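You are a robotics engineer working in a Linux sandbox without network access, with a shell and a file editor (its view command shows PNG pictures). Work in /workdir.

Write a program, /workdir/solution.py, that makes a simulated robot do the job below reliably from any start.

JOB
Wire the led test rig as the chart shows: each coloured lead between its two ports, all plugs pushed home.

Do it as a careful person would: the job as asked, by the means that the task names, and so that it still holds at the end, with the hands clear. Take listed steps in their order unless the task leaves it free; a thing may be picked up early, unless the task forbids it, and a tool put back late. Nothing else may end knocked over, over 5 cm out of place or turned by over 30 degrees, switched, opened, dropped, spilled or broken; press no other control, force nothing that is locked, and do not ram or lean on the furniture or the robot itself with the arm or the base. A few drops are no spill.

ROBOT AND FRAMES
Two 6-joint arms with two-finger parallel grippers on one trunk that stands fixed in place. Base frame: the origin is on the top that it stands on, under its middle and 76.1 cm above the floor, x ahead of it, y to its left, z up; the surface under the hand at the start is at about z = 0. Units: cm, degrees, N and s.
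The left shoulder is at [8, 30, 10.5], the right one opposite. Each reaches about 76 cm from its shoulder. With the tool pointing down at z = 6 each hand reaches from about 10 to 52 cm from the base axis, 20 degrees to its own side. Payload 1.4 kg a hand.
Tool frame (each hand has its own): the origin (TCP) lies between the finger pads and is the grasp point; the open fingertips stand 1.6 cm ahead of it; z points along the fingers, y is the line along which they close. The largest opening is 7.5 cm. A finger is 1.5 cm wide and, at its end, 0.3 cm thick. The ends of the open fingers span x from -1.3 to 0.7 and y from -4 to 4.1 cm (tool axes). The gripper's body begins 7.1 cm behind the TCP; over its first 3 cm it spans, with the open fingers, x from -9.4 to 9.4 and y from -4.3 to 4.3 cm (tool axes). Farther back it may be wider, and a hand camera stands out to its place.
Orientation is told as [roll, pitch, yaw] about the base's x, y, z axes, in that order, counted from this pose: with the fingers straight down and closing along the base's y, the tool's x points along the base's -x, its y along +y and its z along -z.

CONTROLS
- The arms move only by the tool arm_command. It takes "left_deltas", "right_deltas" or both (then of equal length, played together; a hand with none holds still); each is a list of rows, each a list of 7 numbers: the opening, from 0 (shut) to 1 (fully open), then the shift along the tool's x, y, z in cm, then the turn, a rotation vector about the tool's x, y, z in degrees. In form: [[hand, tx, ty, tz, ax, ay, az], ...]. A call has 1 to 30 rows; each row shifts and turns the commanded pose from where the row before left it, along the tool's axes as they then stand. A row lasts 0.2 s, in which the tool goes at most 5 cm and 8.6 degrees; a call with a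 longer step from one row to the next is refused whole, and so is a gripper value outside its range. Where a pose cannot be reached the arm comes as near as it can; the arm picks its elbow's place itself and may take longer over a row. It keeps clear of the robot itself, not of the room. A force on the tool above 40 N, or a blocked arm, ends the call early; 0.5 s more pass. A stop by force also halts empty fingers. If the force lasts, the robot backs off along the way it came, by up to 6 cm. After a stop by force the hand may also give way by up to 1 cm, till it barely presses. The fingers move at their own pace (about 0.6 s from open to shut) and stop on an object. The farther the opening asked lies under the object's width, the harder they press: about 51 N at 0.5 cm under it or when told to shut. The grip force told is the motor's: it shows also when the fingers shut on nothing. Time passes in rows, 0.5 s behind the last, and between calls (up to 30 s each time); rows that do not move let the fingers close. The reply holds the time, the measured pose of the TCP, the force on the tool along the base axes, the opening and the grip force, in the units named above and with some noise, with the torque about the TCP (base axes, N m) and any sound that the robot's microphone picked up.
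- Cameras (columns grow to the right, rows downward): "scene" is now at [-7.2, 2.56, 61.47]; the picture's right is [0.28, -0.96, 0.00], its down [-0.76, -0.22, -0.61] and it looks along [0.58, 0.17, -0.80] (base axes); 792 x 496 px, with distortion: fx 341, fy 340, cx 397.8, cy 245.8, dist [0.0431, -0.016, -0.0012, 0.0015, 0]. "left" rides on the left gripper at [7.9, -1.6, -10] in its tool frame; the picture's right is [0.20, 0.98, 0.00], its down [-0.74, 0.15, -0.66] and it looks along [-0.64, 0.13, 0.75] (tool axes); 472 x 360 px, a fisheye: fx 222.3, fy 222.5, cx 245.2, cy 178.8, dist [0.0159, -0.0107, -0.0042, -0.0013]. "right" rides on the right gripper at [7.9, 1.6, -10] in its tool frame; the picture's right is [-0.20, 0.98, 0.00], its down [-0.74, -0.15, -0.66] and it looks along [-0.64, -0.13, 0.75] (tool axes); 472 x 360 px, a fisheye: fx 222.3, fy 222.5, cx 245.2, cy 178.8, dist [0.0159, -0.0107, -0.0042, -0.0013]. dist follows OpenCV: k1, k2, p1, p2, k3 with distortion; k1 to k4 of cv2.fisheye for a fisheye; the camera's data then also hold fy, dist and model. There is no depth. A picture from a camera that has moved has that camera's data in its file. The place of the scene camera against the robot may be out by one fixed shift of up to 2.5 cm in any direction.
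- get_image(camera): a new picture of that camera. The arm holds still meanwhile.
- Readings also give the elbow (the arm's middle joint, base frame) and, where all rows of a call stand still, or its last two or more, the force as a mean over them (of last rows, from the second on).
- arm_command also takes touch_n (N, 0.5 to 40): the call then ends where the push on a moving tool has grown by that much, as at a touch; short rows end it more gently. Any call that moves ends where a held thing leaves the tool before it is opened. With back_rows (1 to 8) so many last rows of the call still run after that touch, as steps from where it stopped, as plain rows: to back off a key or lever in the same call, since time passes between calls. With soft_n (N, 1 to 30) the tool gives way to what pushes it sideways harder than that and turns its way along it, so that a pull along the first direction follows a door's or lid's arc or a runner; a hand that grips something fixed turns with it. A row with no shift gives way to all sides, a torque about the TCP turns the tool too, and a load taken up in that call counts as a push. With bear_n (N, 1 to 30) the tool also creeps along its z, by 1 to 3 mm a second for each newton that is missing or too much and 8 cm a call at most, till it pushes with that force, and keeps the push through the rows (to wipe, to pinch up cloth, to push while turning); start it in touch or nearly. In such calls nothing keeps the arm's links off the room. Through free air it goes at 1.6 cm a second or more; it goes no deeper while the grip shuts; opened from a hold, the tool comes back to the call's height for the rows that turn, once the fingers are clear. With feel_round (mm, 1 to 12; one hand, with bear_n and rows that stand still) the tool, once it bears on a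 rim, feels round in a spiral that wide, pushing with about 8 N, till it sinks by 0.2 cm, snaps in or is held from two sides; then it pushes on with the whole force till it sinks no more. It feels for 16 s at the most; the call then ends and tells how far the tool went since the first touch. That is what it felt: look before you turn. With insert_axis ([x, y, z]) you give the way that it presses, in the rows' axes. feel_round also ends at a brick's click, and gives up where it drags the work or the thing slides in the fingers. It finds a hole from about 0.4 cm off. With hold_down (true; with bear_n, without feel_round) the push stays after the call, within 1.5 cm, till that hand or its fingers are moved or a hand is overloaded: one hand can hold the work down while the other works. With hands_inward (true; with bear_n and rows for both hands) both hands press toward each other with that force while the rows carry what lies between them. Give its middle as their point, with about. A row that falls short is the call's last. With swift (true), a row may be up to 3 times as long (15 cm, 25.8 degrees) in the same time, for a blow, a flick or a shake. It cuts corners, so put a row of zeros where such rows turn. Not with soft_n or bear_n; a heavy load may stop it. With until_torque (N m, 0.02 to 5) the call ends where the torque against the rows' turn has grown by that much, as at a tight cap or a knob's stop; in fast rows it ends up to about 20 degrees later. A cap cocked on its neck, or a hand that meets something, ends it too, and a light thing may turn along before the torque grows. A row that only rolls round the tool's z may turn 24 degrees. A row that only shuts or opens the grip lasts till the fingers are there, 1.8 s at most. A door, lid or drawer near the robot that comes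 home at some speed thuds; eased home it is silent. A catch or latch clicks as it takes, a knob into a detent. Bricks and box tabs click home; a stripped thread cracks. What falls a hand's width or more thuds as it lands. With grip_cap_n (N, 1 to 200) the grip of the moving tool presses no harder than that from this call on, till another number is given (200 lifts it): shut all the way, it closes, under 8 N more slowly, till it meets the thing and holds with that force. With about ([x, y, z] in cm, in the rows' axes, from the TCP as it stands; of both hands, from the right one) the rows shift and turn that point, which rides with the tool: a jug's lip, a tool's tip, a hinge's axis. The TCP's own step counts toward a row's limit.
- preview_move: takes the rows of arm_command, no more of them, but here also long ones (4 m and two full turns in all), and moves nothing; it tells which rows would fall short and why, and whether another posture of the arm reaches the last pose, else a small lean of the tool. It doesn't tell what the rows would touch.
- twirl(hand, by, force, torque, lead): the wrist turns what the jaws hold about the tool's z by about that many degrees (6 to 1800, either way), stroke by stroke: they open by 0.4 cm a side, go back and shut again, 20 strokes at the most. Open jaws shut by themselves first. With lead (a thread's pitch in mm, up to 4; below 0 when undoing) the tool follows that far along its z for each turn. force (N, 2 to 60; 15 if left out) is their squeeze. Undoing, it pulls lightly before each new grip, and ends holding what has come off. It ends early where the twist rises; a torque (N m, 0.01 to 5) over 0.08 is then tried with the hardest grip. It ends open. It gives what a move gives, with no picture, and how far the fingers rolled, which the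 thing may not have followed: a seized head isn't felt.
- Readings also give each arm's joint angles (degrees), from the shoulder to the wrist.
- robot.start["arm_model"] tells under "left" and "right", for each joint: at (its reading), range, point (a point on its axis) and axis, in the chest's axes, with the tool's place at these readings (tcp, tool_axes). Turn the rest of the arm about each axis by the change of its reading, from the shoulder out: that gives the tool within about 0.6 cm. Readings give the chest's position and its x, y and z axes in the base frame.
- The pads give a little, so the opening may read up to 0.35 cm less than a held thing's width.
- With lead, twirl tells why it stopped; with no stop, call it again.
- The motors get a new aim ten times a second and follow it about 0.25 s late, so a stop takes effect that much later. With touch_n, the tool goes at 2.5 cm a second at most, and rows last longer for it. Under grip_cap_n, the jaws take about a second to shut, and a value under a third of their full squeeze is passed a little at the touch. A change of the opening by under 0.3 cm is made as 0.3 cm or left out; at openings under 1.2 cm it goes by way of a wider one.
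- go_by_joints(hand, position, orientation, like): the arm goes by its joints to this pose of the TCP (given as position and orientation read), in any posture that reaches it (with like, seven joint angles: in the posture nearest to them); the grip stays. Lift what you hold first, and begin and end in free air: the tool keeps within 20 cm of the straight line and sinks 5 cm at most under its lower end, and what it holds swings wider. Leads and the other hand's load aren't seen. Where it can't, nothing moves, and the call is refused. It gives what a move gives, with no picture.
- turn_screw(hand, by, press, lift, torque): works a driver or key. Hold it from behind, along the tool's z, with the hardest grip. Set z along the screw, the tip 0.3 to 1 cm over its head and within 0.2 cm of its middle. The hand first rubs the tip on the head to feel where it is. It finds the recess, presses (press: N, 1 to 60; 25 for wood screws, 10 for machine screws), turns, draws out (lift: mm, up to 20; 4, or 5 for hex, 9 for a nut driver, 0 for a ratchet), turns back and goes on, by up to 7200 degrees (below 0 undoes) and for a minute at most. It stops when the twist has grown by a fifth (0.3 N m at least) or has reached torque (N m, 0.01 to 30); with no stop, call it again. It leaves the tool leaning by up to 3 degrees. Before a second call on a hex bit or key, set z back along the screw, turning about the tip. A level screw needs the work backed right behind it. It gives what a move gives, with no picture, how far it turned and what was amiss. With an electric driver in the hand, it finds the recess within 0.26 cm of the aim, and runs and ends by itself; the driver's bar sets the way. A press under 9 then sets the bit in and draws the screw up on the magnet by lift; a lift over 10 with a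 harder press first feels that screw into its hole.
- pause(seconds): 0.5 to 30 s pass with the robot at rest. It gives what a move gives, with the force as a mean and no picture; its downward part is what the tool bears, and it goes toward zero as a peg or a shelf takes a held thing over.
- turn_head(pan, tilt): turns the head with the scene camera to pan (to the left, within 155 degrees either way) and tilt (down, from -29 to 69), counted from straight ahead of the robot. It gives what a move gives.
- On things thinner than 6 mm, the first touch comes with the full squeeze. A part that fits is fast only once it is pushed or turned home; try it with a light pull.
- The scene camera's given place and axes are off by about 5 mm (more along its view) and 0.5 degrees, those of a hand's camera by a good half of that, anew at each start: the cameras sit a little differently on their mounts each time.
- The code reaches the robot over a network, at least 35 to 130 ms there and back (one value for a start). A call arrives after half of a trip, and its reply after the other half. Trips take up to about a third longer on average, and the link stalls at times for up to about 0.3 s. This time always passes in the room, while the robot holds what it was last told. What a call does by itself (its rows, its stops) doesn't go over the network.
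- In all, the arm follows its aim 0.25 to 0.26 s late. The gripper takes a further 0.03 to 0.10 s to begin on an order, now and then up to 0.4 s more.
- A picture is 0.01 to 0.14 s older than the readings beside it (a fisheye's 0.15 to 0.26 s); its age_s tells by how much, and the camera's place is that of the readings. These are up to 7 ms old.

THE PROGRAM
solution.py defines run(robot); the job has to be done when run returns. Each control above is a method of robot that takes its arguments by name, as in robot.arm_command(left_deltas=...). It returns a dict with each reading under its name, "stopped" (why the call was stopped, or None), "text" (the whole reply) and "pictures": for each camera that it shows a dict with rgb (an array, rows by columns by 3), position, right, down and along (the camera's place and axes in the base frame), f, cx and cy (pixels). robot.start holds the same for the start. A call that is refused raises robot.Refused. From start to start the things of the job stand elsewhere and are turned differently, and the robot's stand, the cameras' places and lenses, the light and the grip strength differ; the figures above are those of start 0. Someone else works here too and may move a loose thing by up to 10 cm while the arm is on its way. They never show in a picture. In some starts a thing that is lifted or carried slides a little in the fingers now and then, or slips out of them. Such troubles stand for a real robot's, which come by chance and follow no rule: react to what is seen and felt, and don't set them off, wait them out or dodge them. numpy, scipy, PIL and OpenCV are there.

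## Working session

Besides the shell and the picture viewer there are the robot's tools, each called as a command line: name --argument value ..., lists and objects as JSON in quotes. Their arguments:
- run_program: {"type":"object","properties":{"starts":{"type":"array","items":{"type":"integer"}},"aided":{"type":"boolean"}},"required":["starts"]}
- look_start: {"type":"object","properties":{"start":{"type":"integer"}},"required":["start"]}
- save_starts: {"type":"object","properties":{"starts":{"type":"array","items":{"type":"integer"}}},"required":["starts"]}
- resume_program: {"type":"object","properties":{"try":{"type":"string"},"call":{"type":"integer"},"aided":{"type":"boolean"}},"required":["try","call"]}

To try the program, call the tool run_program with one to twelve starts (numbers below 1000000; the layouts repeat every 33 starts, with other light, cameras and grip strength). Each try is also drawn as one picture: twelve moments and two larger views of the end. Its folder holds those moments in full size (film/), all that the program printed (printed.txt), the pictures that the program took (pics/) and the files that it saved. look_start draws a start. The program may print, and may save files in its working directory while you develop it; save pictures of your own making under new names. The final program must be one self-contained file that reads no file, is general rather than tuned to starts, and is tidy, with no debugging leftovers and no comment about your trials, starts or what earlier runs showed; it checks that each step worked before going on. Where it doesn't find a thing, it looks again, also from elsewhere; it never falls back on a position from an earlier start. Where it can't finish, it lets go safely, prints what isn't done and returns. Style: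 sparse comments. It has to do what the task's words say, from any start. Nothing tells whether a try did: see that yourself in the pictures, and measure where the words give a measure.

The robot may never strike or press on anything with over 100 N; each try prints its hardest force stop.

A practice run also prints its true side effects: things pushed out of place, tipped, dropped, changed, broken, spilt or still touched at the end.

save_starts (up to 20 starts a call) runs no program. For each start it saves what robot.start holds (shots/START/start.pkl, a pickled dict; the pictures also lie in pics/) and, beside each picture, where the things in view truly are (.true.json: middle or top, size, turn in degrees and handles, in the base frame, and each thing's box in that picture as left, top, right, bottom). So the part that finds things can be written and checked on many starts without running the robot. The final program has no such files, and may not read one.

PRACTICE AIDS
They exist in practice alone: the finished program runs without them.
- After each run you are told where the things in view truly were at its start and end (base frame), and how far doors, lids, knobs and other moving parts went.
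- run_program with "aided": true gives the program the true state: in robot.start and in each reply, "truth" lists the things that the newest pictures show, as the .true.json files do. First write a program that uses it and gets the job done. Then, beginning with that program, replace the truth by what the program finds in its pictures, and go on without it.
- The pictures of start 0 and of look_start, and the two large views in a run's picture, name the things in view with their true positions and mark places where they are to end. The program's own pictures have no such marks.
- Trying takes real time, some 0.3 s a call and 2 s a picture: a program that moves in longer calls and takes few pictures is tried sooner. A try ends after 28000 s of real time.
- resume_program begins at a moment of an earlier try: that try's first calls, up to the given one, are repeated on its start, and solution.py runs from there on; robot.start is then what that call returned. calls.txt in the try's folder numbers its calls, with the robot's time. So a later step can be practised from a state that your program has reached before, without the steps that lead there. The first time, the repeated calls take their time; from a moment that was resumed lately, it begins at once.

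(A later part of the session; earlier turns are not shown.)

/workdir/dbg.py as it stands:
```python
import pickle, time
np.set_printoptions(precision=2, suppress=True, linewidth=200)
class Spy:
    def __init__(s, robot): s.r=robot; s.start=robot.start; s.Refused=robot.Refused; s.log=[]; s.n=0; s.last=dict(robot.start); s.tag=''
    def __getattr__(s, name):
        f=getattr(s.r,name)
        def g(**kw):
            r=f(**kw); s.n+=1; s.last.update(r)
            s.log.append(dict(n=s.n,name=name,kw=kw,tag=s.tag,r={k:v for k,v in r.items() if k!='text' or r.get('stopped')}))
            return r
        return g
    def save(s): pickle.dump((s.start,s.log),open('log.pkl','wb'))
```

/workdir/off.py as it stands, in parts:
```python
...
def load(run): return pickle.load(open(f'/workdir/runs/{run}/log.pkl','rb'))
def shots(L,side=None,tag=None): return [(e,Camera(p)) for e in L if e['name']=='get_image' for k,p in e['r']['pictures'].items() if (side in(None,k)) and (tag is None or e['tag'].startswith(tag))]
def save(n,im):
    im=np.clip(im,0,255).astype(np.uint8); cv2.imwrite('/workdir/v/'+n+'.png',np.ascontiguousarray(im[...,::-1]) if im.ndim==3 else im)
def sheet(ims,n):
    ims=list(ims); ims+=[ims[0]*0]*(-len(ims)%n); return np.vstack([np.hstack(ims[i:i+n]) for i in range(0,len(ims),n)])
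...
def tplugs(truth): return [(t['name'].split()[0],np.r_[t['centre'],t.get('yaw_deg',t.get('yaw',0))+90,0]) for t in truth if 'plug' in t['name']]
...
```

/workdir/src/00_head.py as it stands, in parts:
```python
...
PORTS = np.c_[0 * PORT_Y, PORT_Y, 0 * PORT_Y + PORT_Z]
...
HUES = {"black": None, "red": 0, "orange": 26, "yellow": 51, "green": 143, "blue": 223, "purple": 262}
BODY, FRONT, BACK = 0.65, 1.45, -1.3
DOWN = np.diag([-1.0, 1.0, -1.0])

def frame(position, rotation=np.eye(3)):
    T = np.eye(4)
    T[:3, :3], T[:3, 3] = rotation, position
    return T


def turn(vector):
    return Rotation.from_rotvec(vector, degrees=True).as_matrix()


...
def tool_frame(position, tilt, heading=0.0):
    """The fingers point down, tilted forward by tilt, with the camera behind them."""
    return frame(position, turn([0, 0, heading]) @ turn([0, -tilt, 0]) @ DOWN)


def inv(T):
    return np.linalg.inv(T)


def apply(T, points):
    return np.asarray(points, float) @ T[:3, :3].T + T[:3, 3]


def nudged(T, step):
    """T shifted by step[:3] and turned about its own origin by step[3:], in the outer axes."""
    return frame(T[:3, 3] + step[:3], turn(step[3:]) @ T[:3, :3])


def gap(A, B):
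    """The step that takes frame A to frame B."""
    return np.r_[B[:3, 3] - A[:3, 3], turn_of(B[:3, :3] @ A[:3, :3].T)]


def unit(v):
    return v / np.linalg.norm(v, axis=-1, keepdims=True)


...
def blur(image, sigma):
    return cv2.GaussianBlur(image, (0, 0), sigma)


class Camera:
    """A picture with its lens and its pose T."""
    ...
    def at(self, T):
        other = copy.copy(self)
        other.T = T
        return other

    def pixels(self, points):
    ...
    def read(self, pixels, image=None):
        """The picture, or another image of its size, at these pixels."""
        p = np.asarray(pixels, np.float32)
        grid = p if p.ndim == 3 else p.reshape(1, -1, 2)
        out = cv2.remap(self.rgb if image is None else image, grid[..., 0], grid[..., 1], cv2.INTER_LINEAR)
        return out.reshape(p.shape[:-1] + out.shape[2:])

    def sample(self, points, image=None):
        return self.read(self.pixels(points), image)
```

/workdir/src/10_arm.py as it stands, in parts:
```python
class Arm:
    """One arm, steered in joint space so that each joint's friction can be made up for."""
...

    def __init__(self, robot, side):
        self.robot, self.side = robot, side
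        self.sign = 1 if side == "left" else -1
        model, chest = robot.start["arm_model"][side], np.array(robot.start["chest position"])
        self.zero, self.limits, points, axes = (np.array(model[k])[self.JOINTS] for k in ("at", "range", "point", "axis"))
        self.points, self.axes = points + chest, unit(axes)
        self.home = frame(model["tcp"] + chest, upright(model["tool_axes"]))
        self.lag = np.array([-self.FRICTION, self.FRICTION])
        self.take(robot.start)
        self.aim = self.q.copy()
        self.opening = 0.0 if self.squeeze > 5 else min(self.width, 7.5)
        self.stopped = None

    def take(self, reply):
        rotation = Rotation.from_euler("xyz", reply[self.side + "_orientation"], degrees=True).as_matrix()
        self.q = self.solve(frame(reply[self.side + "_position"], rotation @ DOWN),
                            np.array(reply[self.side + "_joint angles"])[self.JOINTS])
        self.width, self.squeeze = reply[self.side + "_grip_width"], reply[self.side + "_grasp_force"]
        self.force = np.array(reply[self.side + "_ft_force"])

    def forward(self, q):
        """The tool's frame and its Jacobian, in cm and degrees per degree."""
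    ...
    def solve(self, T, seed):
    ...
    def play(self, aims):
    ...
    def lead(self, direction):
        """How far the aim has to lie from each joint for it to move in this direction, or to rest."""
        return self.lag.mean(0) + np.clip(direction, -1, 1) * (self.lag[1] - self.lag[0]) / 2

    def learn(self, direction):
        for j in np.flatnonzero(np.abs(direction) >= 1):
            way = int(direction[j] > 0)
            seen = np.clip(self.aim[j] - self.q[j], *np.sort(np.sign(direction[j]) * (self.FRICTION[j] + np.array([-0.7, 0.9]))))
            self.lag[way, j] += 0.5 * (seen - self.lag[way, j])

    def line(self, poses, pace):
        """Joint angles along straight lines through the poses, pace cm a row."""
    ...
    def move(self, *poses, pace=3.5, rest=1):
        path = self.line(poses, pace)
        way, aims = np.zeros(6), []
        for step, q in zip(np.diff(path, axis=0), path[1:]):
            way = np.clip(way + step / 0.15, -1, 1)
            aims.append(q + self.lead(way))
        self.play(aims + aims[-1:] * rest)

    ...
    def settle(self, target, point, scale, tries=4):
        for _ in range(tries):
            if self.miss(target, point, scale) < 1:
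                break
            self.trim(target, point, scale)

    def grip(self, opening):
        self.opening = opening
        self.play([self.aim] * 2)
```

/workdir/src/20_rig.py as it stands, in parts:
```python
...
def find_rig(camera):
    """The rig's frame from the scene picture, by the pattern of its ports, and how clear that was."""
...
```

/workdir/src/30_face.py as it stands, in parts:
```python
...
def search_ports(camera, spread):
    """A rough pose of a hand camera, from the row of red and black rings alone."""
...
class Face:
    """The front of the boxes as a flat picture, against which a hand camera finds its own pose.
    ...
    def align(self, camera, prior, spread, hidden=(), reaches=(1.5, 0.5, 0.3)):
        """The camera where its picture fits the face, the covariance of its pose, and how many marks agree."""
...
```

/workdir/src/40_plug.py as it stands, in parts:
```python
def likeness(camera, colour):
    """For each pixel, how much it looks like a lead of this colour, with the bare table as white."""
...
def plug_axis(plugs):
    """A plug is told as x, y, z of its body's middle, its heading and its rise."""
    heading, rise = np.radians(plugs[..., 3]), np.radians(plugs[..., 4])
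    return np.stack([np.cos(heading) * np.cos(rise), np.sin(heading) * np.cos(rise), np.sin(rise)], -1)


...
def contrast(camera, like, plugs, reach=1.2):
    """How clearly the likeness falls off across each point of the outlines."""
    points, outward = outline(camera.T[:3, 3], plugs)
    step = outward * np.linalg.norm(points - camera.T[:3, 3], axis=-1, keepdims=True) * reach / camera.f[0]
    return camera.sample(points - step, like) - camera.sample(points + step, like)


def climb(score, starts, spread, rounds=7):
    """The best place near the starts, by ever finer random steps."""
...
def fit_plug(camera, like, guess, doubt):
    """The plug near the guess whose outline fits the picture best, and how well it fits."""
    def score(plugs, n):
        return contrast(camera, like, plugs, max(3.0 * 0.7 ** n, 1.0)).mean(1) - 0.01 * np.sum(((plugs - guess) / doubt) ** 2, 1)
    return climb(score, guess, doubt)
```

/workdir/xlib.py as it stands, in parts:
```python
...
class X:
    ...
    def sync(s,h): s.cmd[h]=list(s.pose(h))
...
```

View /workdir/v/b.png

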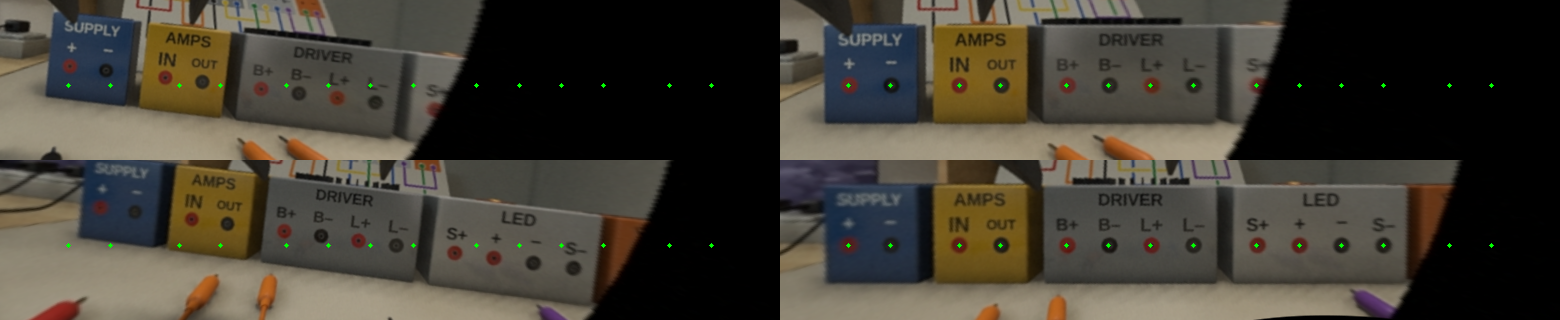

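```bash
cd /workdir && python3 t6.py >/dev/null; cat > t9.py <<'E'
from off import *
out=pickle.load(open('v/track.pkl','rb'))
class R: pass
for s,sides in ((0,'lr'),(14,'lr'),(19,'lr'),(23,'lr'),(7,'l'),(30,'r')):
    rig,pic,V=out[s]; st,L=load(f'010_start{s}'); r=R(); r.start=st
    for side in('left','right'):
        if side[0] not in sides: continue
        a=Arm(r,side); D=[]
        for sd,tag,n,T0,T in V:
            if sd!=side: continue
            e=[e for e in L if e['n']<n and e['name']=='arm_command'][-1]; a.take(e['r']); P,J=a.forward(a.q); M=inv(P)@rig@T0
            tool=rig@T@inv(M); err=gap(P,tool)
            lever=(rig@T0)[:3,3]-P[:3,3]; Rm=P[:3,:3]
            A=np.zeros((6,16)); A[:,:6]=J; A[:3,6:9]=np.eye(3); A[5,9]=1; A[:3,9]=np.radians(np.cross([0,0,1],P[:3,3]-rig[:3,3]))
            A[:3,10:13]=Rm; A[3:,13:]=Rm; A[:3,13:]=np.radians(np.cross(Rm.T,-lever)).T
            D.append((A,err,tag))
        pri=np.r_[.7,.7,.7,2.5,2.5,2.5,1.3,1.3,.1,.5,.25,.25,.25,.3,.3,.3]; N=np.r_[.1,.1,.1,.3,.4,.3]
        def fit(D): A=np.vstack([d[0]/N[:,None] for d in D]); b=np.concatenate([d[1]/N for d in D]); return np.linalg.solve(A.T@A+np.diag(pri**-2),A.T@b)
        x=fit(D); print(s,side,'dq',x[:6],'rig',x[6:10],'mount',x[10:],'rms',np.sqrt(np.mean([(d[1]-d[0]@x)**2 for d in D],0)))
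        print('   seq',np.abs([D[k][1]-D[k][0]@fit(D[:k]) for k in range(1,9)]).max(0), 'raw sd',np.std([d[1] for d in D],0))
print(M)
E
python3 t9.py
```

```text
0 left dq [-0.2   0.02  1.01  0.24 -2.23  0.53] rig [ 1.07  0.08 -0.12  0.03] mount [-0.    0.37 -0.09  0.17 -0.82 -0.13] rms [0.17 0.04 0.09 0.32 0.39 0.44]
   seq [0.58 0.25 0.2  1.32 1.11 1.  ] raw sd [0.17 0.21 0.19 0.78 0.57 0.86]
0 right dq [-0.35  0.39 -0.04 -1.51  0.23 -0.39] rig [-0.73 -0.49  0.04 -0.2 ] mount [ 0.33  0.42 -0.76 -0.5  -0.08 -0.12] rms [0.07 0.06 0.08 0.21 0.56 0.33]
   seq [0.35 0.18 0.6  0.57 1.2  0.7 ] raw sd [0.23 0.24 0.17 0.35 0.53 0.33]
14 left dq [ 0.34  0.19 -0.1  -3.12  1.94 -0.3 ] rig [-2.71  0.29  0.01  0.05] mount [ 0.09  0.28 -0.59  0.34 -0.47 -0.09] rms [0.07 0.07 0.05 0.18 0.38 0.38]
   seq [0.43 0.24 0.31 0.38 1.69 0.78] raw sd [0.34 0.34 0.15 0.77 0.21 0.42]
14 right dq [ 0.38 -0.11  0.64 -0.93  2.48 -1.81] rig [-1.25  0.93 -0.11  0.03] mount [-0.09  0.17 -0.39 -0.56 -0.23 -0.08] rms [0.19 0.08 0.11 0.15 0.49 0.46]
   seq [0.79 0.27 0.46 0.47 2.09 0.87] raw sd [0.31 0.12 0.17 0.35 0.85 0.63]
19 left dq [-0.25  0.29  0.47  1.91  0.59 -1.6 ] rig [ 0.83 -1.63 -0.05  0.21] mount [-0.05  0.37 -0.18  0.36 -0.42 -0.09] rms [0.14 0.09 0.07 0.15 0.4  0.39]
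   seq [0.52 0.18 0.26 0.53 1.22 0.87] raw sd [0.33 0.15 0.21 0.52 0.79 0.27]
19 right dq [-0.42  0.07  0.68  0.06 -2.45 -3.12] rig [ 0.69 -1.44 -0.1  -0.03] mount [-0.06  0.09 -0.47 -0.48 -0.45 -0.08] rms [0.17 0.07 0.13 0.17 0.41 0.6 ]
   seq [0.75 0.21 0.23 0.41 1.49 1.26] raw sd [0.22 0.15 0.26 1.05 0.81 0.57]
23 left dq [-0.23  0.28  0.69  1.16 -0.75  0.93] rig [ 1.7  -0.92 -0.19  0.1 ] mount [ 0.2   0.13 -0.82  0.47 -0.77 -0.06] rms [0.24 0.08 0.17 0.27 0.5  0.73]
   seq [1.2  0.23 0.53 0.65 1.54 1.64] raw sd [0.27 0.32 0.41 1.02 0.52 0.99]
23 right dq [-0.17  0.01  0.74  0.72  0.98  2.98] rig [ 1.33 -1.21 -0.05  0.15] mount [ 0.07  0.23 -0.7  -0.57 -0.1  -0.02] rms [0.15 0.07 0.08 0.28 0.54 0.57]
   seq [0.83 0.23 0.34 0.67 1.79 1.17] raw sd [0.31 0.11 0.23 0.59 0.84 0.9 ]
7 left dq [-0.43  0.43  0.43  0.81 -0.38  1.3 ] rig [ 0.47  1.26 -0.03  0.05] mount [-0.26  0.14  0.27  0.22 -0.33 -0.05] rms [0.1  0.08 0.07 0.19 0.32 0.33]
   seq [0.37 0.23 0.3  0.65 0.76 0.72] raw sd [0.19 0.14 0.07 0.54 0.42 0.6 ]
30 right dq [ 0.34  0.17  0.18 -0.9   2.1   1.1 ] rig [-1.89 -0.49 -0.03  0.08] mount [-0.02  0.37 -0.65 -0.43 -0.04 -0.1 ] rms [0.13 0.09 0.08 0.13 0.45 0.52]
   seq [0.68 0.31 0.3  0.36 1.35 1.05] raw sd [0.31 0.2  0.11 0.57 0.66 0.62]
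[[ -0.2   -0.74  -0.64   7.96]
 [  0.98  -0.15  -0.13   1.62]
 [ -0.    -0.66   0.75 -10.05]
 [  0.     0.     0.     1.  ]]
```

```bash
cd /workdir
python3 - <<'E'
p='/workdir/src/10_arm.py'; s=open(p).read()
s=s.replace('''    def __init__(self, robot, side):
        self.robot, self.side = robot, side
''','''    def __init__(self, robot, side):
        self.robot, self.side = robot, side
''')
open(p,'w').write(s)
p='/workdir/src/00_head.py'; s=open(p).read()
s=s.replace("DOWN = np","TILT = 40\nDOWN = np")
open(p,'w').write(s)
E
cat > src/50_hand.py <<'E'


class Hand:
    """An arm with its camera. Its poses are true ones in the rig frame: level at the working tilt, x ahead.

    The readings are off by what each joint is off; that is learned from every look at the boxes."""

    LEVEL = inv(tool_frame([0, 0, 0], TILT))
    DOUBT = np.r_[0.7, 0.7, 0.7, 3, 3, 3, 1.5, 1.5, 0.3, 0.4, 0.3, 0.3, 0.3]
    NOISE = np.r_[0.2, 0.12, 0.12, 0.3, 0.5, 0.5]

    def __init__(self, arm, rig, face):
        self.arm, self.rig, self.face = arm, rig, face
        self.mount = inv(arm.pose @ self.LEVEL) @ Camera(arm.robot.start["pictures"][arm.side]).T
        self.normal, self.sum = np.diag(self.DOUBT ** -2.0), np.zeros(len(self.DOUBT))
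        self.last = (arm.q, np.zeros(6))
        self.marks = 0

    def causes(self, q):
        """How joint offsets, the rig's true place and the camera's seat show in the tool's pose."""
        T, J = self.arm.forward(q)
        A = np.c_[J, np.zeros((6, 7))]
        A[:3, 6:9], A[5, 9], A[:3, 10:] = np.eye(3), 1, T[:3, :3]
        A[:3, 9] = np.radians(np.cross([0, 0, 1], T[:3, 3] - self.rig[:3, 3]))
        return A

    def error(self, q):
        recent = self.last[1] * np.exp(-np.sum((q - self.last[0]) ** 2) / 25 ** 2)
        return self.causes(q) @ np.linalg.solve(self.normal, self.sum) + recent

    @property
    def pose(self):
        return inv(self.rig) @ nudged(self.arm.pose, self.error(self.arm.q)) @ self.LEVEL

    def reading(self, pose):
        """The tool's pose as it will be read when the hand is at this one."""
        T = self.rig @ pose @ inv(self.LEVEL)
        return nudged(T, -self.error(self.arm.solve(T, self.arm.zero)))

    def go(self, *poses, **how):
        self.arm.move(*map(self.reading, poses), **how)

    def snap(self):
        side = self.arm.side
        return Camera(self.arm.robot.get_image(camera=side)["pictures"][side]).at(self.pose @ self.mount)

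    def correct(self, camera):
        """Learns from a picture whose true pose is known."""
        q, A = self.arm.q, self.causes(self.arm.q)
        error = gap(self.arm.pose, self.rig @ camera.T @ inv(self.mount) @ inv(self.LEVEL))
        weighed = A.T / self.NOISE ** 2 * (1 if np.abs(q - self.last[0]).max() > 3 or not self.sum.any() else 0.1)
        self.normal, self.sum = self.normal + weighed @ A, self.sum + weighed @ error
        self.last = (q, error - A @ np.linalg.solve(self.normal, self.sum))

    def look(self, hidden=()):
        """A new picture, placed by the boxes if enough marks on them agree."""
        guess, spread = self.snap(), np.array([0.7, 0.7, 0.7, 1.5, 1.5, 1.5])
        best = (0, guess)
        for y, z in ((0, 0), (1.5, 0), (-1.5, 0), (0, 1.5), (0, -1.5)):
            camera, _, marks = self.face.align(guess.at(frame([0, y, z]) @ guess.T), guess.T, spread, hidden)
            step = np.abs(gap(guess.T @ inv(self.mount), camera.T @ inv(self.mount)))
            if marks > max(best[0], 4) and step[:3].max() < 2.2 and step[3:].max() < 6:
                best = (marks, camera)
            if best[0] >= 8:
                break
        self.marks, camera = best
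        if self.marks:
            self.correct(camera)
        return camera
E
cat >> src/40_plug.py <<'E'


def along_plug(plugs, distances):
    return plugs[:, None, :3] + np.array(distances)[:, None] * plug_axis(plugs)[:, None]


def find_plugs(camera, like):
    """The plugs that lie on the table, the clearest first, each with how clear it is."""
    def score(plugs, n):
        def mean(distances):
            return np.minimum(camera.sample(along_plug(plugs, distances), like), 0.8).mean(1)
        edges = np.minimum(contrast(camera, like, plugs, max(2.0 * 0.8 ** n, 1.2)), 0.5)
        return (edges.mean(1) + 0.5 * np.minimum(edges[:, :5].mean(1), edges[:, 5:10].mean(1))
                + 0.3 * mean([-0.8, 0, 0.8]) + 0.3 * mean([-1.9, -2.4, -2.9]) - 0.3 * mean([2.0, 2.6, 3.2]))

    x, y = np.meshgrid(np.arange(-42, -0.5, 0.2), np.arange(-60, 55, 0.2))
    solid = cv2.morphologyEx(camera.sample(np.dstack([x, y, 0 * x + BODY]), like), cv2.MORPH_OPEN, np.ones((4, 4)))
    solid = blur(solid, 2) - blur(solid, 8)
    peaks = np.argwhere((solid == cv2.dilate(solid, np.ones((7, 7)))) & (solid > 0.12))
    found = []
    for i, j in sorted(peaks, key=lambda p: -solid[tuple(p)])[:30]:
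        starts = np.array([[x[i, j], y[i, j], BODY, heading, 0] for heading in range(-180, 180, 15)])
        found.append(climb(score, starts, np.array([0.5, 0.5, 0, 10, 0]), 5))
    plugs = []
    for plug, clear in sorted(found, key=lambda f: -f[1]):
        if clear > 0.3 and all(np.linalg.norm(plug[:2] - other[:2]) > 1.2 for other, _ in plugs):
            plugs.append((plug, clear))
    return plugs
E
cat > t10.py <<'E'
from off import *
import time
ims=[]
COL=dict(zip(HUES,[(255,255,255)]*7))
for s in (0,7,14,19,23,30):
    st,L=load(f'010_start{s}'); e,c=shots(L,'scene')[0]; rig,_=find_rig(c); c=c.at(inv(rig)@c.T); F=Face(); F.marks=[]
    c2,cov,n=F.align(c,c.T,np.array([1.5,1.5,1.5,.4,.4,.4])); print(s,n,gap(c.T,c2.T)); c=c2
    x,y=np.meshgrid(np.arange(4,-38,-.16),np.arange(58,-52,-.16),indexing='ij'); im=c.sample(np.dstack([x,y,0*x+BODY])).astype(np.uint8).copy(); D=[]; t=time.time(); txt=''
    for col in HUES:
        P=find_plugs(c,likeness(c,col)); txt+=f' {col} '+' '.join('%.2f'%v for p,v in P[:4])
        for k,(p,v) in enumerate(P[:3]):
            a=(np.array([58-p[1],4-p[0]])/.16); d=-plug_axis(p)[1::-1]*18; cv2.arrowedLine(im,tuple(int(v) for v in a),tuple(int(v) for v in a+d),(255,0,255) if k<2 else (0,255,255),1)
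        for cc,tp in tplugs(e['r']['truth']):
            if cc==col and P:
                g=apply(inv(rig),tp[:3]); p=min((p for p,v in P[:2]),key=lambda p:np.linalg.norm(p[:2]-g[:2])); D.append([*(p[:2]-g[:2]),(p[3]-tp[3]+180)%360-180])
    D=np.array(D); print(txt,round(time.time()-t,1)); print('   ',np.abs(D-np.median(D,0)).max(0),np.median(D,0)); ims.append(im)
save('b',sheet(ims,2))
E
python3 t10.py
```

```text
0 14 [-1.31 -0.04  1.52 -0.05 -0.   -0.14]
 black 1.07 1.00 0.98 0.95 red 1.18 1.18 orange 1.19 1.19 0.47 0.46 yellow 1.19 1.17 0.38 0.35 green 1.12 1.11 blue 1.19 1.17 0.45 0.45 purple 1.15 1.15 2.0
    [0.15 0.16 4.98] [ 0.01 -0.35  1.68]
7 14 [-0.4   0.07  0.57 -0.03 -0.01 -0.09]
 black 1.10 1.10 1.02 0.99 red 1.20 1.19 orange 1.19 1.19 0.78 0.66 yellow 1.18 1.18 0.63 0.61 green 1.12 1.11 blue 1.20 1.19 0.53 0.53 purple 1.18 1.15 2.1
    [0.15 0.16 3.92] [-0.27  1.23 -1.3 ]
14 14 [-0.82 -0.05  1.    0.11 -0.    0.02]
 black 1.07 1.04 1.01 0.98 red 1.20 1.19 orange 1.19 1.18 yellow 1.18 1.18 0.54 0.50 green 1.08 1.07 blue 1.20 1.19 0.38 0.38 purple 1.17 1.16 0.43 0.37 1.7
    [0.14 0.22 5.26] [-1.73  0.68 -0.73]
19 14 [-0.23 -0.27  0.23  0.09  0.    0.17]
 black 1.01 0.98 0.92 0.87 red 1.19 1.19 0.47 orange 1.18 1.16 0.62 0.59 yellow 1.18 1.17 0.53 0.50 green 1.14 1.14 blue 1.19 1.18 0.43 0.40 purple 1.17 1.17 2.0
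    [2.75 3.86 3.4 ] [-0.34 -1.17 -0.21]
23 13 [-0.26 -0.    0.52 -0.21 -0.01  0.2 ]
 black 1.15 1.15 0.96 0.94 red 1.21 1.20 orange 1.18 1.18 0.62 0.49 yellow 1.18 1.17 0.58 0.55 green 1.13 1.12 blue 1.20 1.19 0.49 0.46 purple 1.16 1.15 2.1
    [0.27 0.15 4.57] [ 0.53 -0.91 -0.02]
30 14 [-1.18  0.01  1.58 -0.02 -0.01  0.14]
 black 1.04 1.00 0.98 0.97 red 1.17 1.16 orange 1.15 1.14 0.52 0.43 yellow 1.16 1.16 0.52 0.46 green 1.06 1.02 blue 1.16 1.16 0.44 0.40 purple 1.13 1.13 0.46 1.9
    [0.21 0.19 1.3 ] [-2.04 -0.54 -0.21]
```

View /workdir/v/b.png

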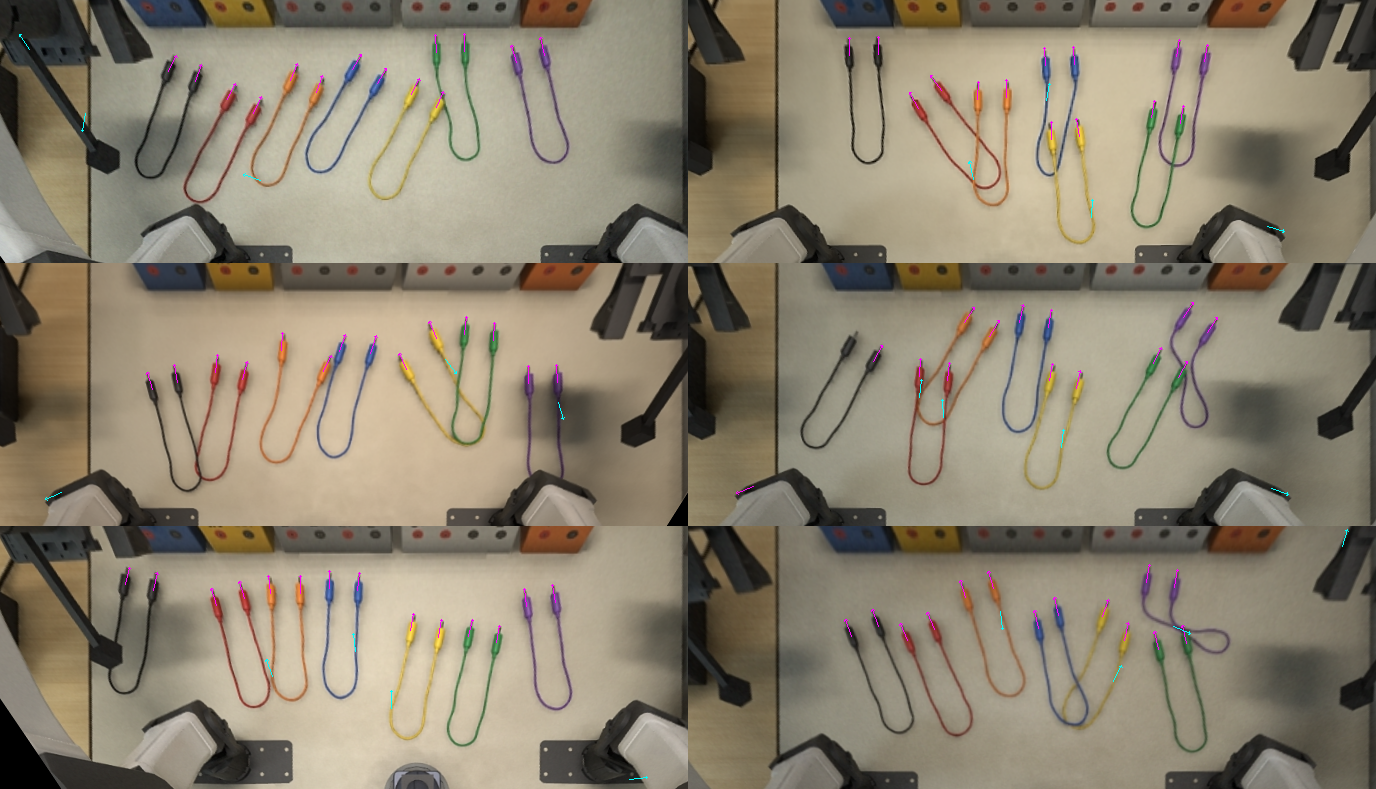

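```bash
cd /workdir && cat > t11.py <<'E'
from off import *
out=pickle.load(open('v/track.pkl','rb')); D=[]
for s in (0,14,19,23):
    rig,pic,V=out[s]; st,L=load(f'010_start{s}'); E={e['n']:(e,c) for e,c in shots(L)}; sh={0:[-.3,-.24],14:[-1.77,.79],19:[-.41,-1.01],23:[.27,-.81]}[s]
    for side,tag,n,T0,T in V:
        if tag=='survey': continue
        e,c=E[n]; c=c.at(T)
        for col,p in tplugs(e['r']['truth']):
            g=np.r_[p[:3]-rig[:3,3]+[*sh,0],p[3],0]; g[2]=.65; u=c.pixels(g[:3]); d=g[:3]-T[:3,3]
            if col=='black' or np.linalg.norm(u-c.c)>190 or not(25<u[1]<175) or np.linalg.norm(d)>24 or p[2]>.75: continue
            like=likeness(c,col); f,sc=fit_plug(c,like,g,np.array([.3,.3,.01,4,.1]))
            if sc>.45: D.append((c,like,f,g,np.degrees(np.arccos(unit(d)@plug_axis(f))),col))
print(len(D),np.median([(f-g)[:3]@plug_axis(g) for c,l,f,g,a,_ in D]))
u,v=np.meshgrid(np.arange(-3.5,3.5,.02),np.arange(-1.2,1.2,.02)); ims=[]
for lo,hi in((70,100),(55,70),(35,55)):
    A=[]
    for c,l,f,g,a,col in D:
        if lo<a<hi:
            ax=plug_axis(f); s=unit(np.cross(ax,f[:3]-c.T[:3,3])); P=f[:3]+u[...,None]*ax+v[...,None]*s; im=c.sample(P); A.append(np.dstack([c.sample(P,l)*200,im.min(2)/np.median(im.min(2))*150]))
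    print(len(A)); m=np.mean(A,0); ims+=[m[...,0],m[...,1]]
ims=[np.dstack([i]*3).clip(0,255).astype(np.uint8).copy() for i in ims]
for i in ims:
    for x in np.arange(-3,3.1,.5): cv2.line(i,(int((x+3.5)/.02),0),(int((x+3.5)/.02),14 if x%1==0 else 7),(255,0,255))
    for y in(-.65,.65): cv2.line(i,(150,int((y+1.2)/.02+.5)),(200,int((y+1.2)/.02+.5)),(255,0,255))
save('b',cv2.resize(sheet(ims,2),None,fx=2,fy=2))
for k in range(2):
  for B in [(r,f,b) for r in(.58,.62,.66) for f in (1.45,) for b in(-1.0,-1.1,-1.2,-1.3)]:
    import off; off.BODY,off.FRONT,off.BACK=B
    if k: continue
    print(B,np.mean([fit_plug(c,l,f,np.array([.1,.1,.01,2,.1]))[1] for c,l,f,g,a,_ in D[::4]]).round(3),end='; ')
E
python3 t11.py
```

```text
90 0.01774029827292356
7
31
45
(0.58, 1.45, -1.0) 0.472; (0.58, 1.45, -1.1) 0.491; (0.58, 1.45, -1.2) 0.516; (0.58, 1.45, -1.3) 0.542; (0.62, 1.45, -1.0) 0.532; (0.62, 1.45, -1.1) 0.551; (0.62, 1.45, -1.2) 0.572; (0.62, 1.45, -1.3) 0.587; (0.66, 1.45, -1.0) 0.549; (0.66, 1.45, -1.1) 0.565; (0.66, 1.45, -1.2) 0.578; (0.66, 1.45, -1.3) 0.579; 
```

View /workdir/v/b.png

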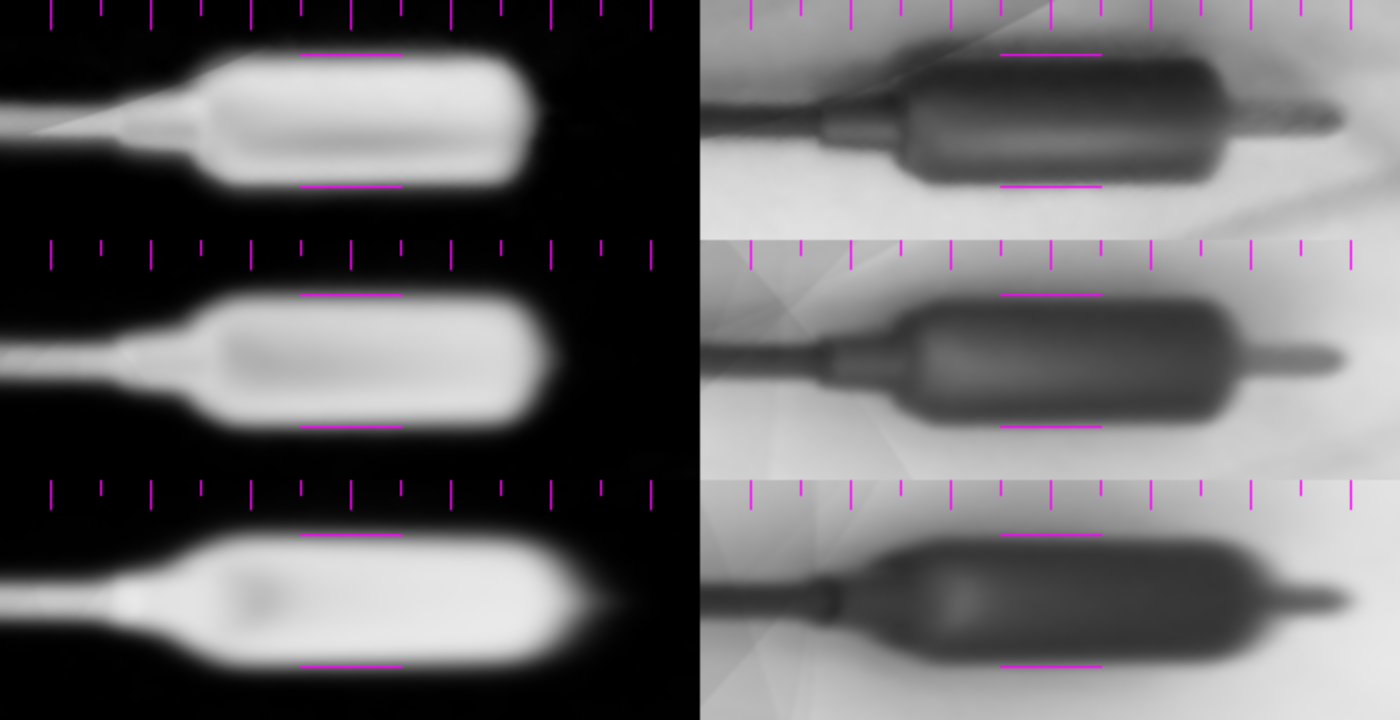

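```bash
cd /workdir && python3 - <<'E'
p='/workdir/src/00_head.py'; s=open(p).read()
s=s.replace("BODY, FRONT, BACK = 0.65, 1.45, -1.3","BODY, FRONT, BACK, TIP = 0.64, 1.55, -1.25, 3.0")
open(p,'w').write(s)
p='/workdir/src/40_plug.py'; s=open(p).read()
s=s.replace('''        return (edges.mean(1) + 0.5 * np.minimum(edges[:, :5].mean(1), edges[:, 5:10].mean(1))
''','''        return (edges.mean(1) + 0.5 * np.min([part.mean(1) for part in np.split(edges, [5, 10, 16], 1)], 0)
''')
s=s.replace('''    solid = blur(solid, 2) - blur(solid, 8)
''','''    solid = blur(solid - cv2.morphologyEx(solid, cv2.MORPH_OPEN, np.ones((15, 15))), 2)
''').replace("(solid > 0.12)","(solid > 0.25)").replace("if clear > 0.3 and","if clear > 0.6 and")
s+='''

def plug_frame(plug):
    return frame(plug[:3], turn([0, 0, plug[3]]) @ turn([0, -plug[4], 0]))


def plug_of(T):
    x, y, z = T[:3, 0]
    return np.r_[T[:3, 3], np.degrees([np.arctan2(y, x), np.arcsin(z)])]
'''
open(p,'w').write(s)
p='/workdir/src/10_arm.py'; s=open(p).read()
s=s.replace('''    def grip(self, opening):''','''    def sync(self):
        """Makes the robot's commanded pose known."""
        T = self.forward(self.aim)[0]
        rpy = Rotation.from_matrix(T[:3, :3] @ DOWN).as_euler("xyz", degrees=True)
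        self.take(self.robot.go_by_joints(hand=self.side, position=T[:3, 3].tolist(), orientation=rpy.tolist()))

    def grip(self, opening):''')
open(p,'w').write(s)
E
cat > src/60_job.py <<'E'


class Job:
    GRIP = np.array([1.05, 0, -0.85, 0, 0])
    FINE = np.array([0.2, 0.06, 0.06, 2.0, 1.5, 1.5])

    def __init__(self, robot):
        self.robot, self.face, self.filled = robot, Face(), set()
        self.arms = [Arm(robot, side) for side in ("left", "right")]

    def park(self, arm):
        arm.move(tool_frame([27, arm.sign * 36, 18], 40))

    def scene(self):
        return Camera(self.robot.get_image(camera="scene")["pictures"]["scene"])

    def survey(self):
        for arm in self.arms:
            arm.move(tool_frame([34, arm.sign * 30, 14], 15), tool_frame([27, arm.sign * 36, 18], 40))
            arm.sync()
        self.robot.turn_head(pan=0, tilt=50)
        camera = self.scene()
        rig = find_rig(camera)[0]
        camera = camera.at(inv(rig) @ camera.T)
        self.eye = self.face.align(camera, camera.T, np.array([1.5, 1.5, 1.5, 0.4, 0.4, 0.4]))[0].T
        self.hands, cameras = [Hand(arm, rig, self.face) for arm in self.arms], []
        spread = np.array([1.5, 1.2, 1.2, 3.5, 3, 3])
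        for hand in self.hands:
            for y in (8, 25):
                hand.go(frame([-8, hand.arm.sign * y, 12], turn([0, -20, 0])))
                guess = hand.snap()
                camera, _, marks = self.face.align(search_ports(guess, spread), guess.T, spread, reaches=(0.6, 0.4, 0.3))
                hand.correct(camera)
                cameras.append(camera)
            self.park(hand.arm)
        self.face.learn(cameras)

    def loose(self, colour):
        camera = self.scene().at(self.eye)
        return [plug for plug, _ in find_plugs(camera, likeness(camera, colour))[:2]]

    def over(self, plug, height):
        flat = np.r_[plug[:2], BODY + height, plug[3], 0]
        return plug_frame(flat) @ inv(plug_frame(self.GRIP))

    def held(self, hand, camera, colour, guess, doubt):
        return fit_plug(camera.at(hand.mount), likeness(camera, colour), guess, np.array(doubt))

    def pick(self, hand, colour, plug):
        arm = hand.arm
        arm.opening = 2.6
        hand.go(self.over(plug, 10), self.over(plug, 6))
        for height, doubt in ((2, [0.6, 0.6, 0.1, 6, 1]), (0, [0.3, 0.3, 0.1, 3, 1])):
            camera = hand.look(self.filled)
            plug, clear = fit_plug(camera, likeness(camera, colour), plug, np.array(doubt))
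            note("pick", height, plug, clear, hand.marks)
            if height:
                hand.go(self.over(plug, height))
        arm.settle(hand.reading(self.over(plug, 2)), np.zeros(3), np.array([0.2, 0.12, 0.5, 3, 3, 2]), 2)
        hand.go(self.over(plug, -0.4), pace=1.0)
        camera = hand.look(self.filled)
        guess = plug_of(inv(hand.pose) @ plug_frame(plug))
        note("down", plug_of(hand.pose), guess, *self.held(hand, camera, colour, guess, [0.2, 0.2, 0.2, 3, 2]), arm.force)
        arm.grip(0)
        camera = hand.look(self.filled)
        grip, clear = self.held(hand, camera, colour, guess * [1, 0, 1, 0, 1], [0.2, 0.25, 0.25, 2, 3])
        note("shut", grip, clear, arm.width)
        return grip

    def before(self, port, grip, off):
        return frame(PORTS[port] - [TIP + off, 0, 0]) @ inv(plug_frame(grip))

    def aim(self, hand, port, grip, off):
        tip = apply(hand.LEVEL @ plug_frame(grip), [TIP, 0, 0])
        hand.arm.settle(hand.reading(self.before(port, grip, off)), tip, self.FINE)

    def carry(self, hand, colour, port, grip):
        up = frame([0, 0, 1])
        hand.go(frame([0, 0, 7]) @ hand.pose, frame([0, 0, 3.5]) @ self.before(port, grip, 2.5), frame([0, 0, -0.7]) @ self.before(port, grip, 2.5), pace=2.5)
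        for off in (0.8, 0.5, 0.5, 0.5):
            camera = hand.look(self.filled | {port})
            grip, clear = self.held(hand, camera, colour, grip, [0.1, 0.15, 0.15, 1, 3])
            miss = apply(hand.pose @ plug_frame(grip), [TIP, 0, 0]) - PORTS[port]
            note("aim", miss, plug_of(hand.pose @ plug_frame(grip))[3:], grip, clear, hand.marks)
            if np.abs(miss[1:]).max() < 0.07 and miss[0] > -1:
                break
            if miss[0] < -1.5:
                hand.go(self.before(port, grip, off), pace=1.0)
            self.aim(hand, port, grip, off)
        return grip
E
cat >> dbg.py <<'E'
SPY=[None]
def fmt(v): return np.array2string(np.asarray(v),precision=2,suppress_small=True,max_line_width=300) if isinstance(v,(np.ndarray,np.floating,float)) else str(v)
def note(*a):
    s=SPY[0]; open('notes.txt','a').write(f"{s.n} t{s.last['t']:.0f} "+' '.join(map(fmt,a))+'\n'); s.log[-1].setdefault('notes',[]).append(a)
def true_plug(colour,near):
    P=[t for t in SPY[0].last.get('truth',[]) if t['name']==colour+' test plug']
    if not P: return None
    t=min(P,key=lambda t:np.linalg.norm(np.array(t['centre'])-near)); return np.r_[t['centre'],t['yaw']+90,t.get('tilt',0)]
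E
cat > e8.py <<'E'
def run(robot):
    robot=Spy(robot); SPY[0]=robot
    try:
        job=Job(robot); job.survey(); hand=job.hands[0]; arm=hand.arm
        plug=min(job.loose('orange'),key=lambda p:p[1])
        grip=job.pick(hand,'orange',plug); grip=job.carry(hand,'orange',4,grip)
        def say(tag):
            P=hand.pose@plug_frame(grip); note(tag,apply(P,[TIP,0,0])-PORTS[4],plug_of(P)[3:],'true',true_plug('orange',apply(hand.rig,P[:3,3])),'F',arm.force,'lag',arm.aim-arm.q,robot.last['text'][-150:] if 'click' in robot.last['text'] else '')
        say('ready')
        T0=arm.pose; q0=arm.q.copy(); way=np.sign(arm.solve(frame([1,0,0])@T0,q0)-q0)
        for d in np.r_[np.arange(.3,2.5,.3),np.arange(2.8,6.1,.5)]:
            arm.play([arm.solve(frame([d,0,0])@T0,q0)+arm.lead(way)]*2); say(round(d,1))
            if round(d,1) in(1.2,2.4,3.8,5.8): hand.look({4}); say('look'); robot.get_image(camera='scene')
        print('done')
    finally: robot.save()
E
cat > build.sh <<'E'
#!/bin/sh
cd /workdir; if [ -n "$1" ]; then cat src/*.py dbg.py "$@" > solution.py; else cat src/*.py > solution.py; fi; python3 -m py_compile solution.py
E
chmod +x build.sh; ./build.sh e8.py; python3 t10.py
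```

```text
0 14 [-1.31 -0.04  1.52 -0.05 -0.   -0.14]
 black 1.06 1.00 0.98 0.96 red 1.17 1.16 orange 1.17 1.17 yellow 1.16 1.14 green 1.10 1.09 blue 1.17 1.16 purple 1.14 1.12 1.5
    [1.57 4.05 6.43] [-0.09 -0.16  2.88]
7 14 [-0.4   0.07  0.57 -0.03 -0.01 -0.09]
 black 1.07 1.06 0.97 0.96 red 1.18 1.18 orange 1.18 1.17 0.70 0.64 yellow 1.16 1.15 green 1.10 1.09 blue 1.19 1.18 purple 1.17 1.13 1.6
    [0.22 0.2  3.6 ] [-0.41  1.16 -1.37]
14 14 [-0.82 -0.05  1.    0.11 -0.    0.02]
 black 1.05 1.02 0.96 0.89 red 1.19 1.17 orange 1.17 1.16 yellow 1.17 1.15 green 1.04 1.03 blue 1.18 1.16 purple 1.14 1.14 1.5
    [0.15 0.35 6.64] [-1.85  0.75 -0.27]
19 14 [-0.23 -0.27  0.23  0.09  0.    0.17]
 black 0.97 0.96 0.95 0.89 red 1.17 1.17 orange 1.15 1.13 yellow 1.16 1.15 green 1.12 1.11 blue 1.17 1.16 purple 1.16 1.15 1.5
    [1.89 4.07 3.18] [-0.42 -1.04  1.34]
23 13 [-0.26 -0.    0.52 -0.21 -0.01  0.2 ]
 black 1.14 1.12 0.96 0.96 red 1.19 1.19 orange 1.17 1.16 yellow 1.16 1.15 green 1.10 1.09 blue 1.18 1.17 purple 1.13 1.13 1.3
    [0.28 0.13 4.97] [ 0.4  -0.87 -0.5 ]
30 14 [-1.18  0.01  1.58 -0.02 -0.01  0.14]
 black 1.02 0.98 0.92 0.91 red 1.15 1.15 orange 1.12 1.12 yellow 1.14 1.13 green 1.03 0.98 blue 1.14 1.14 purple 1.10 1.10 1.6
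    [0.16 0.25 3.72] [-2.19 -0.58 -0.02]
```

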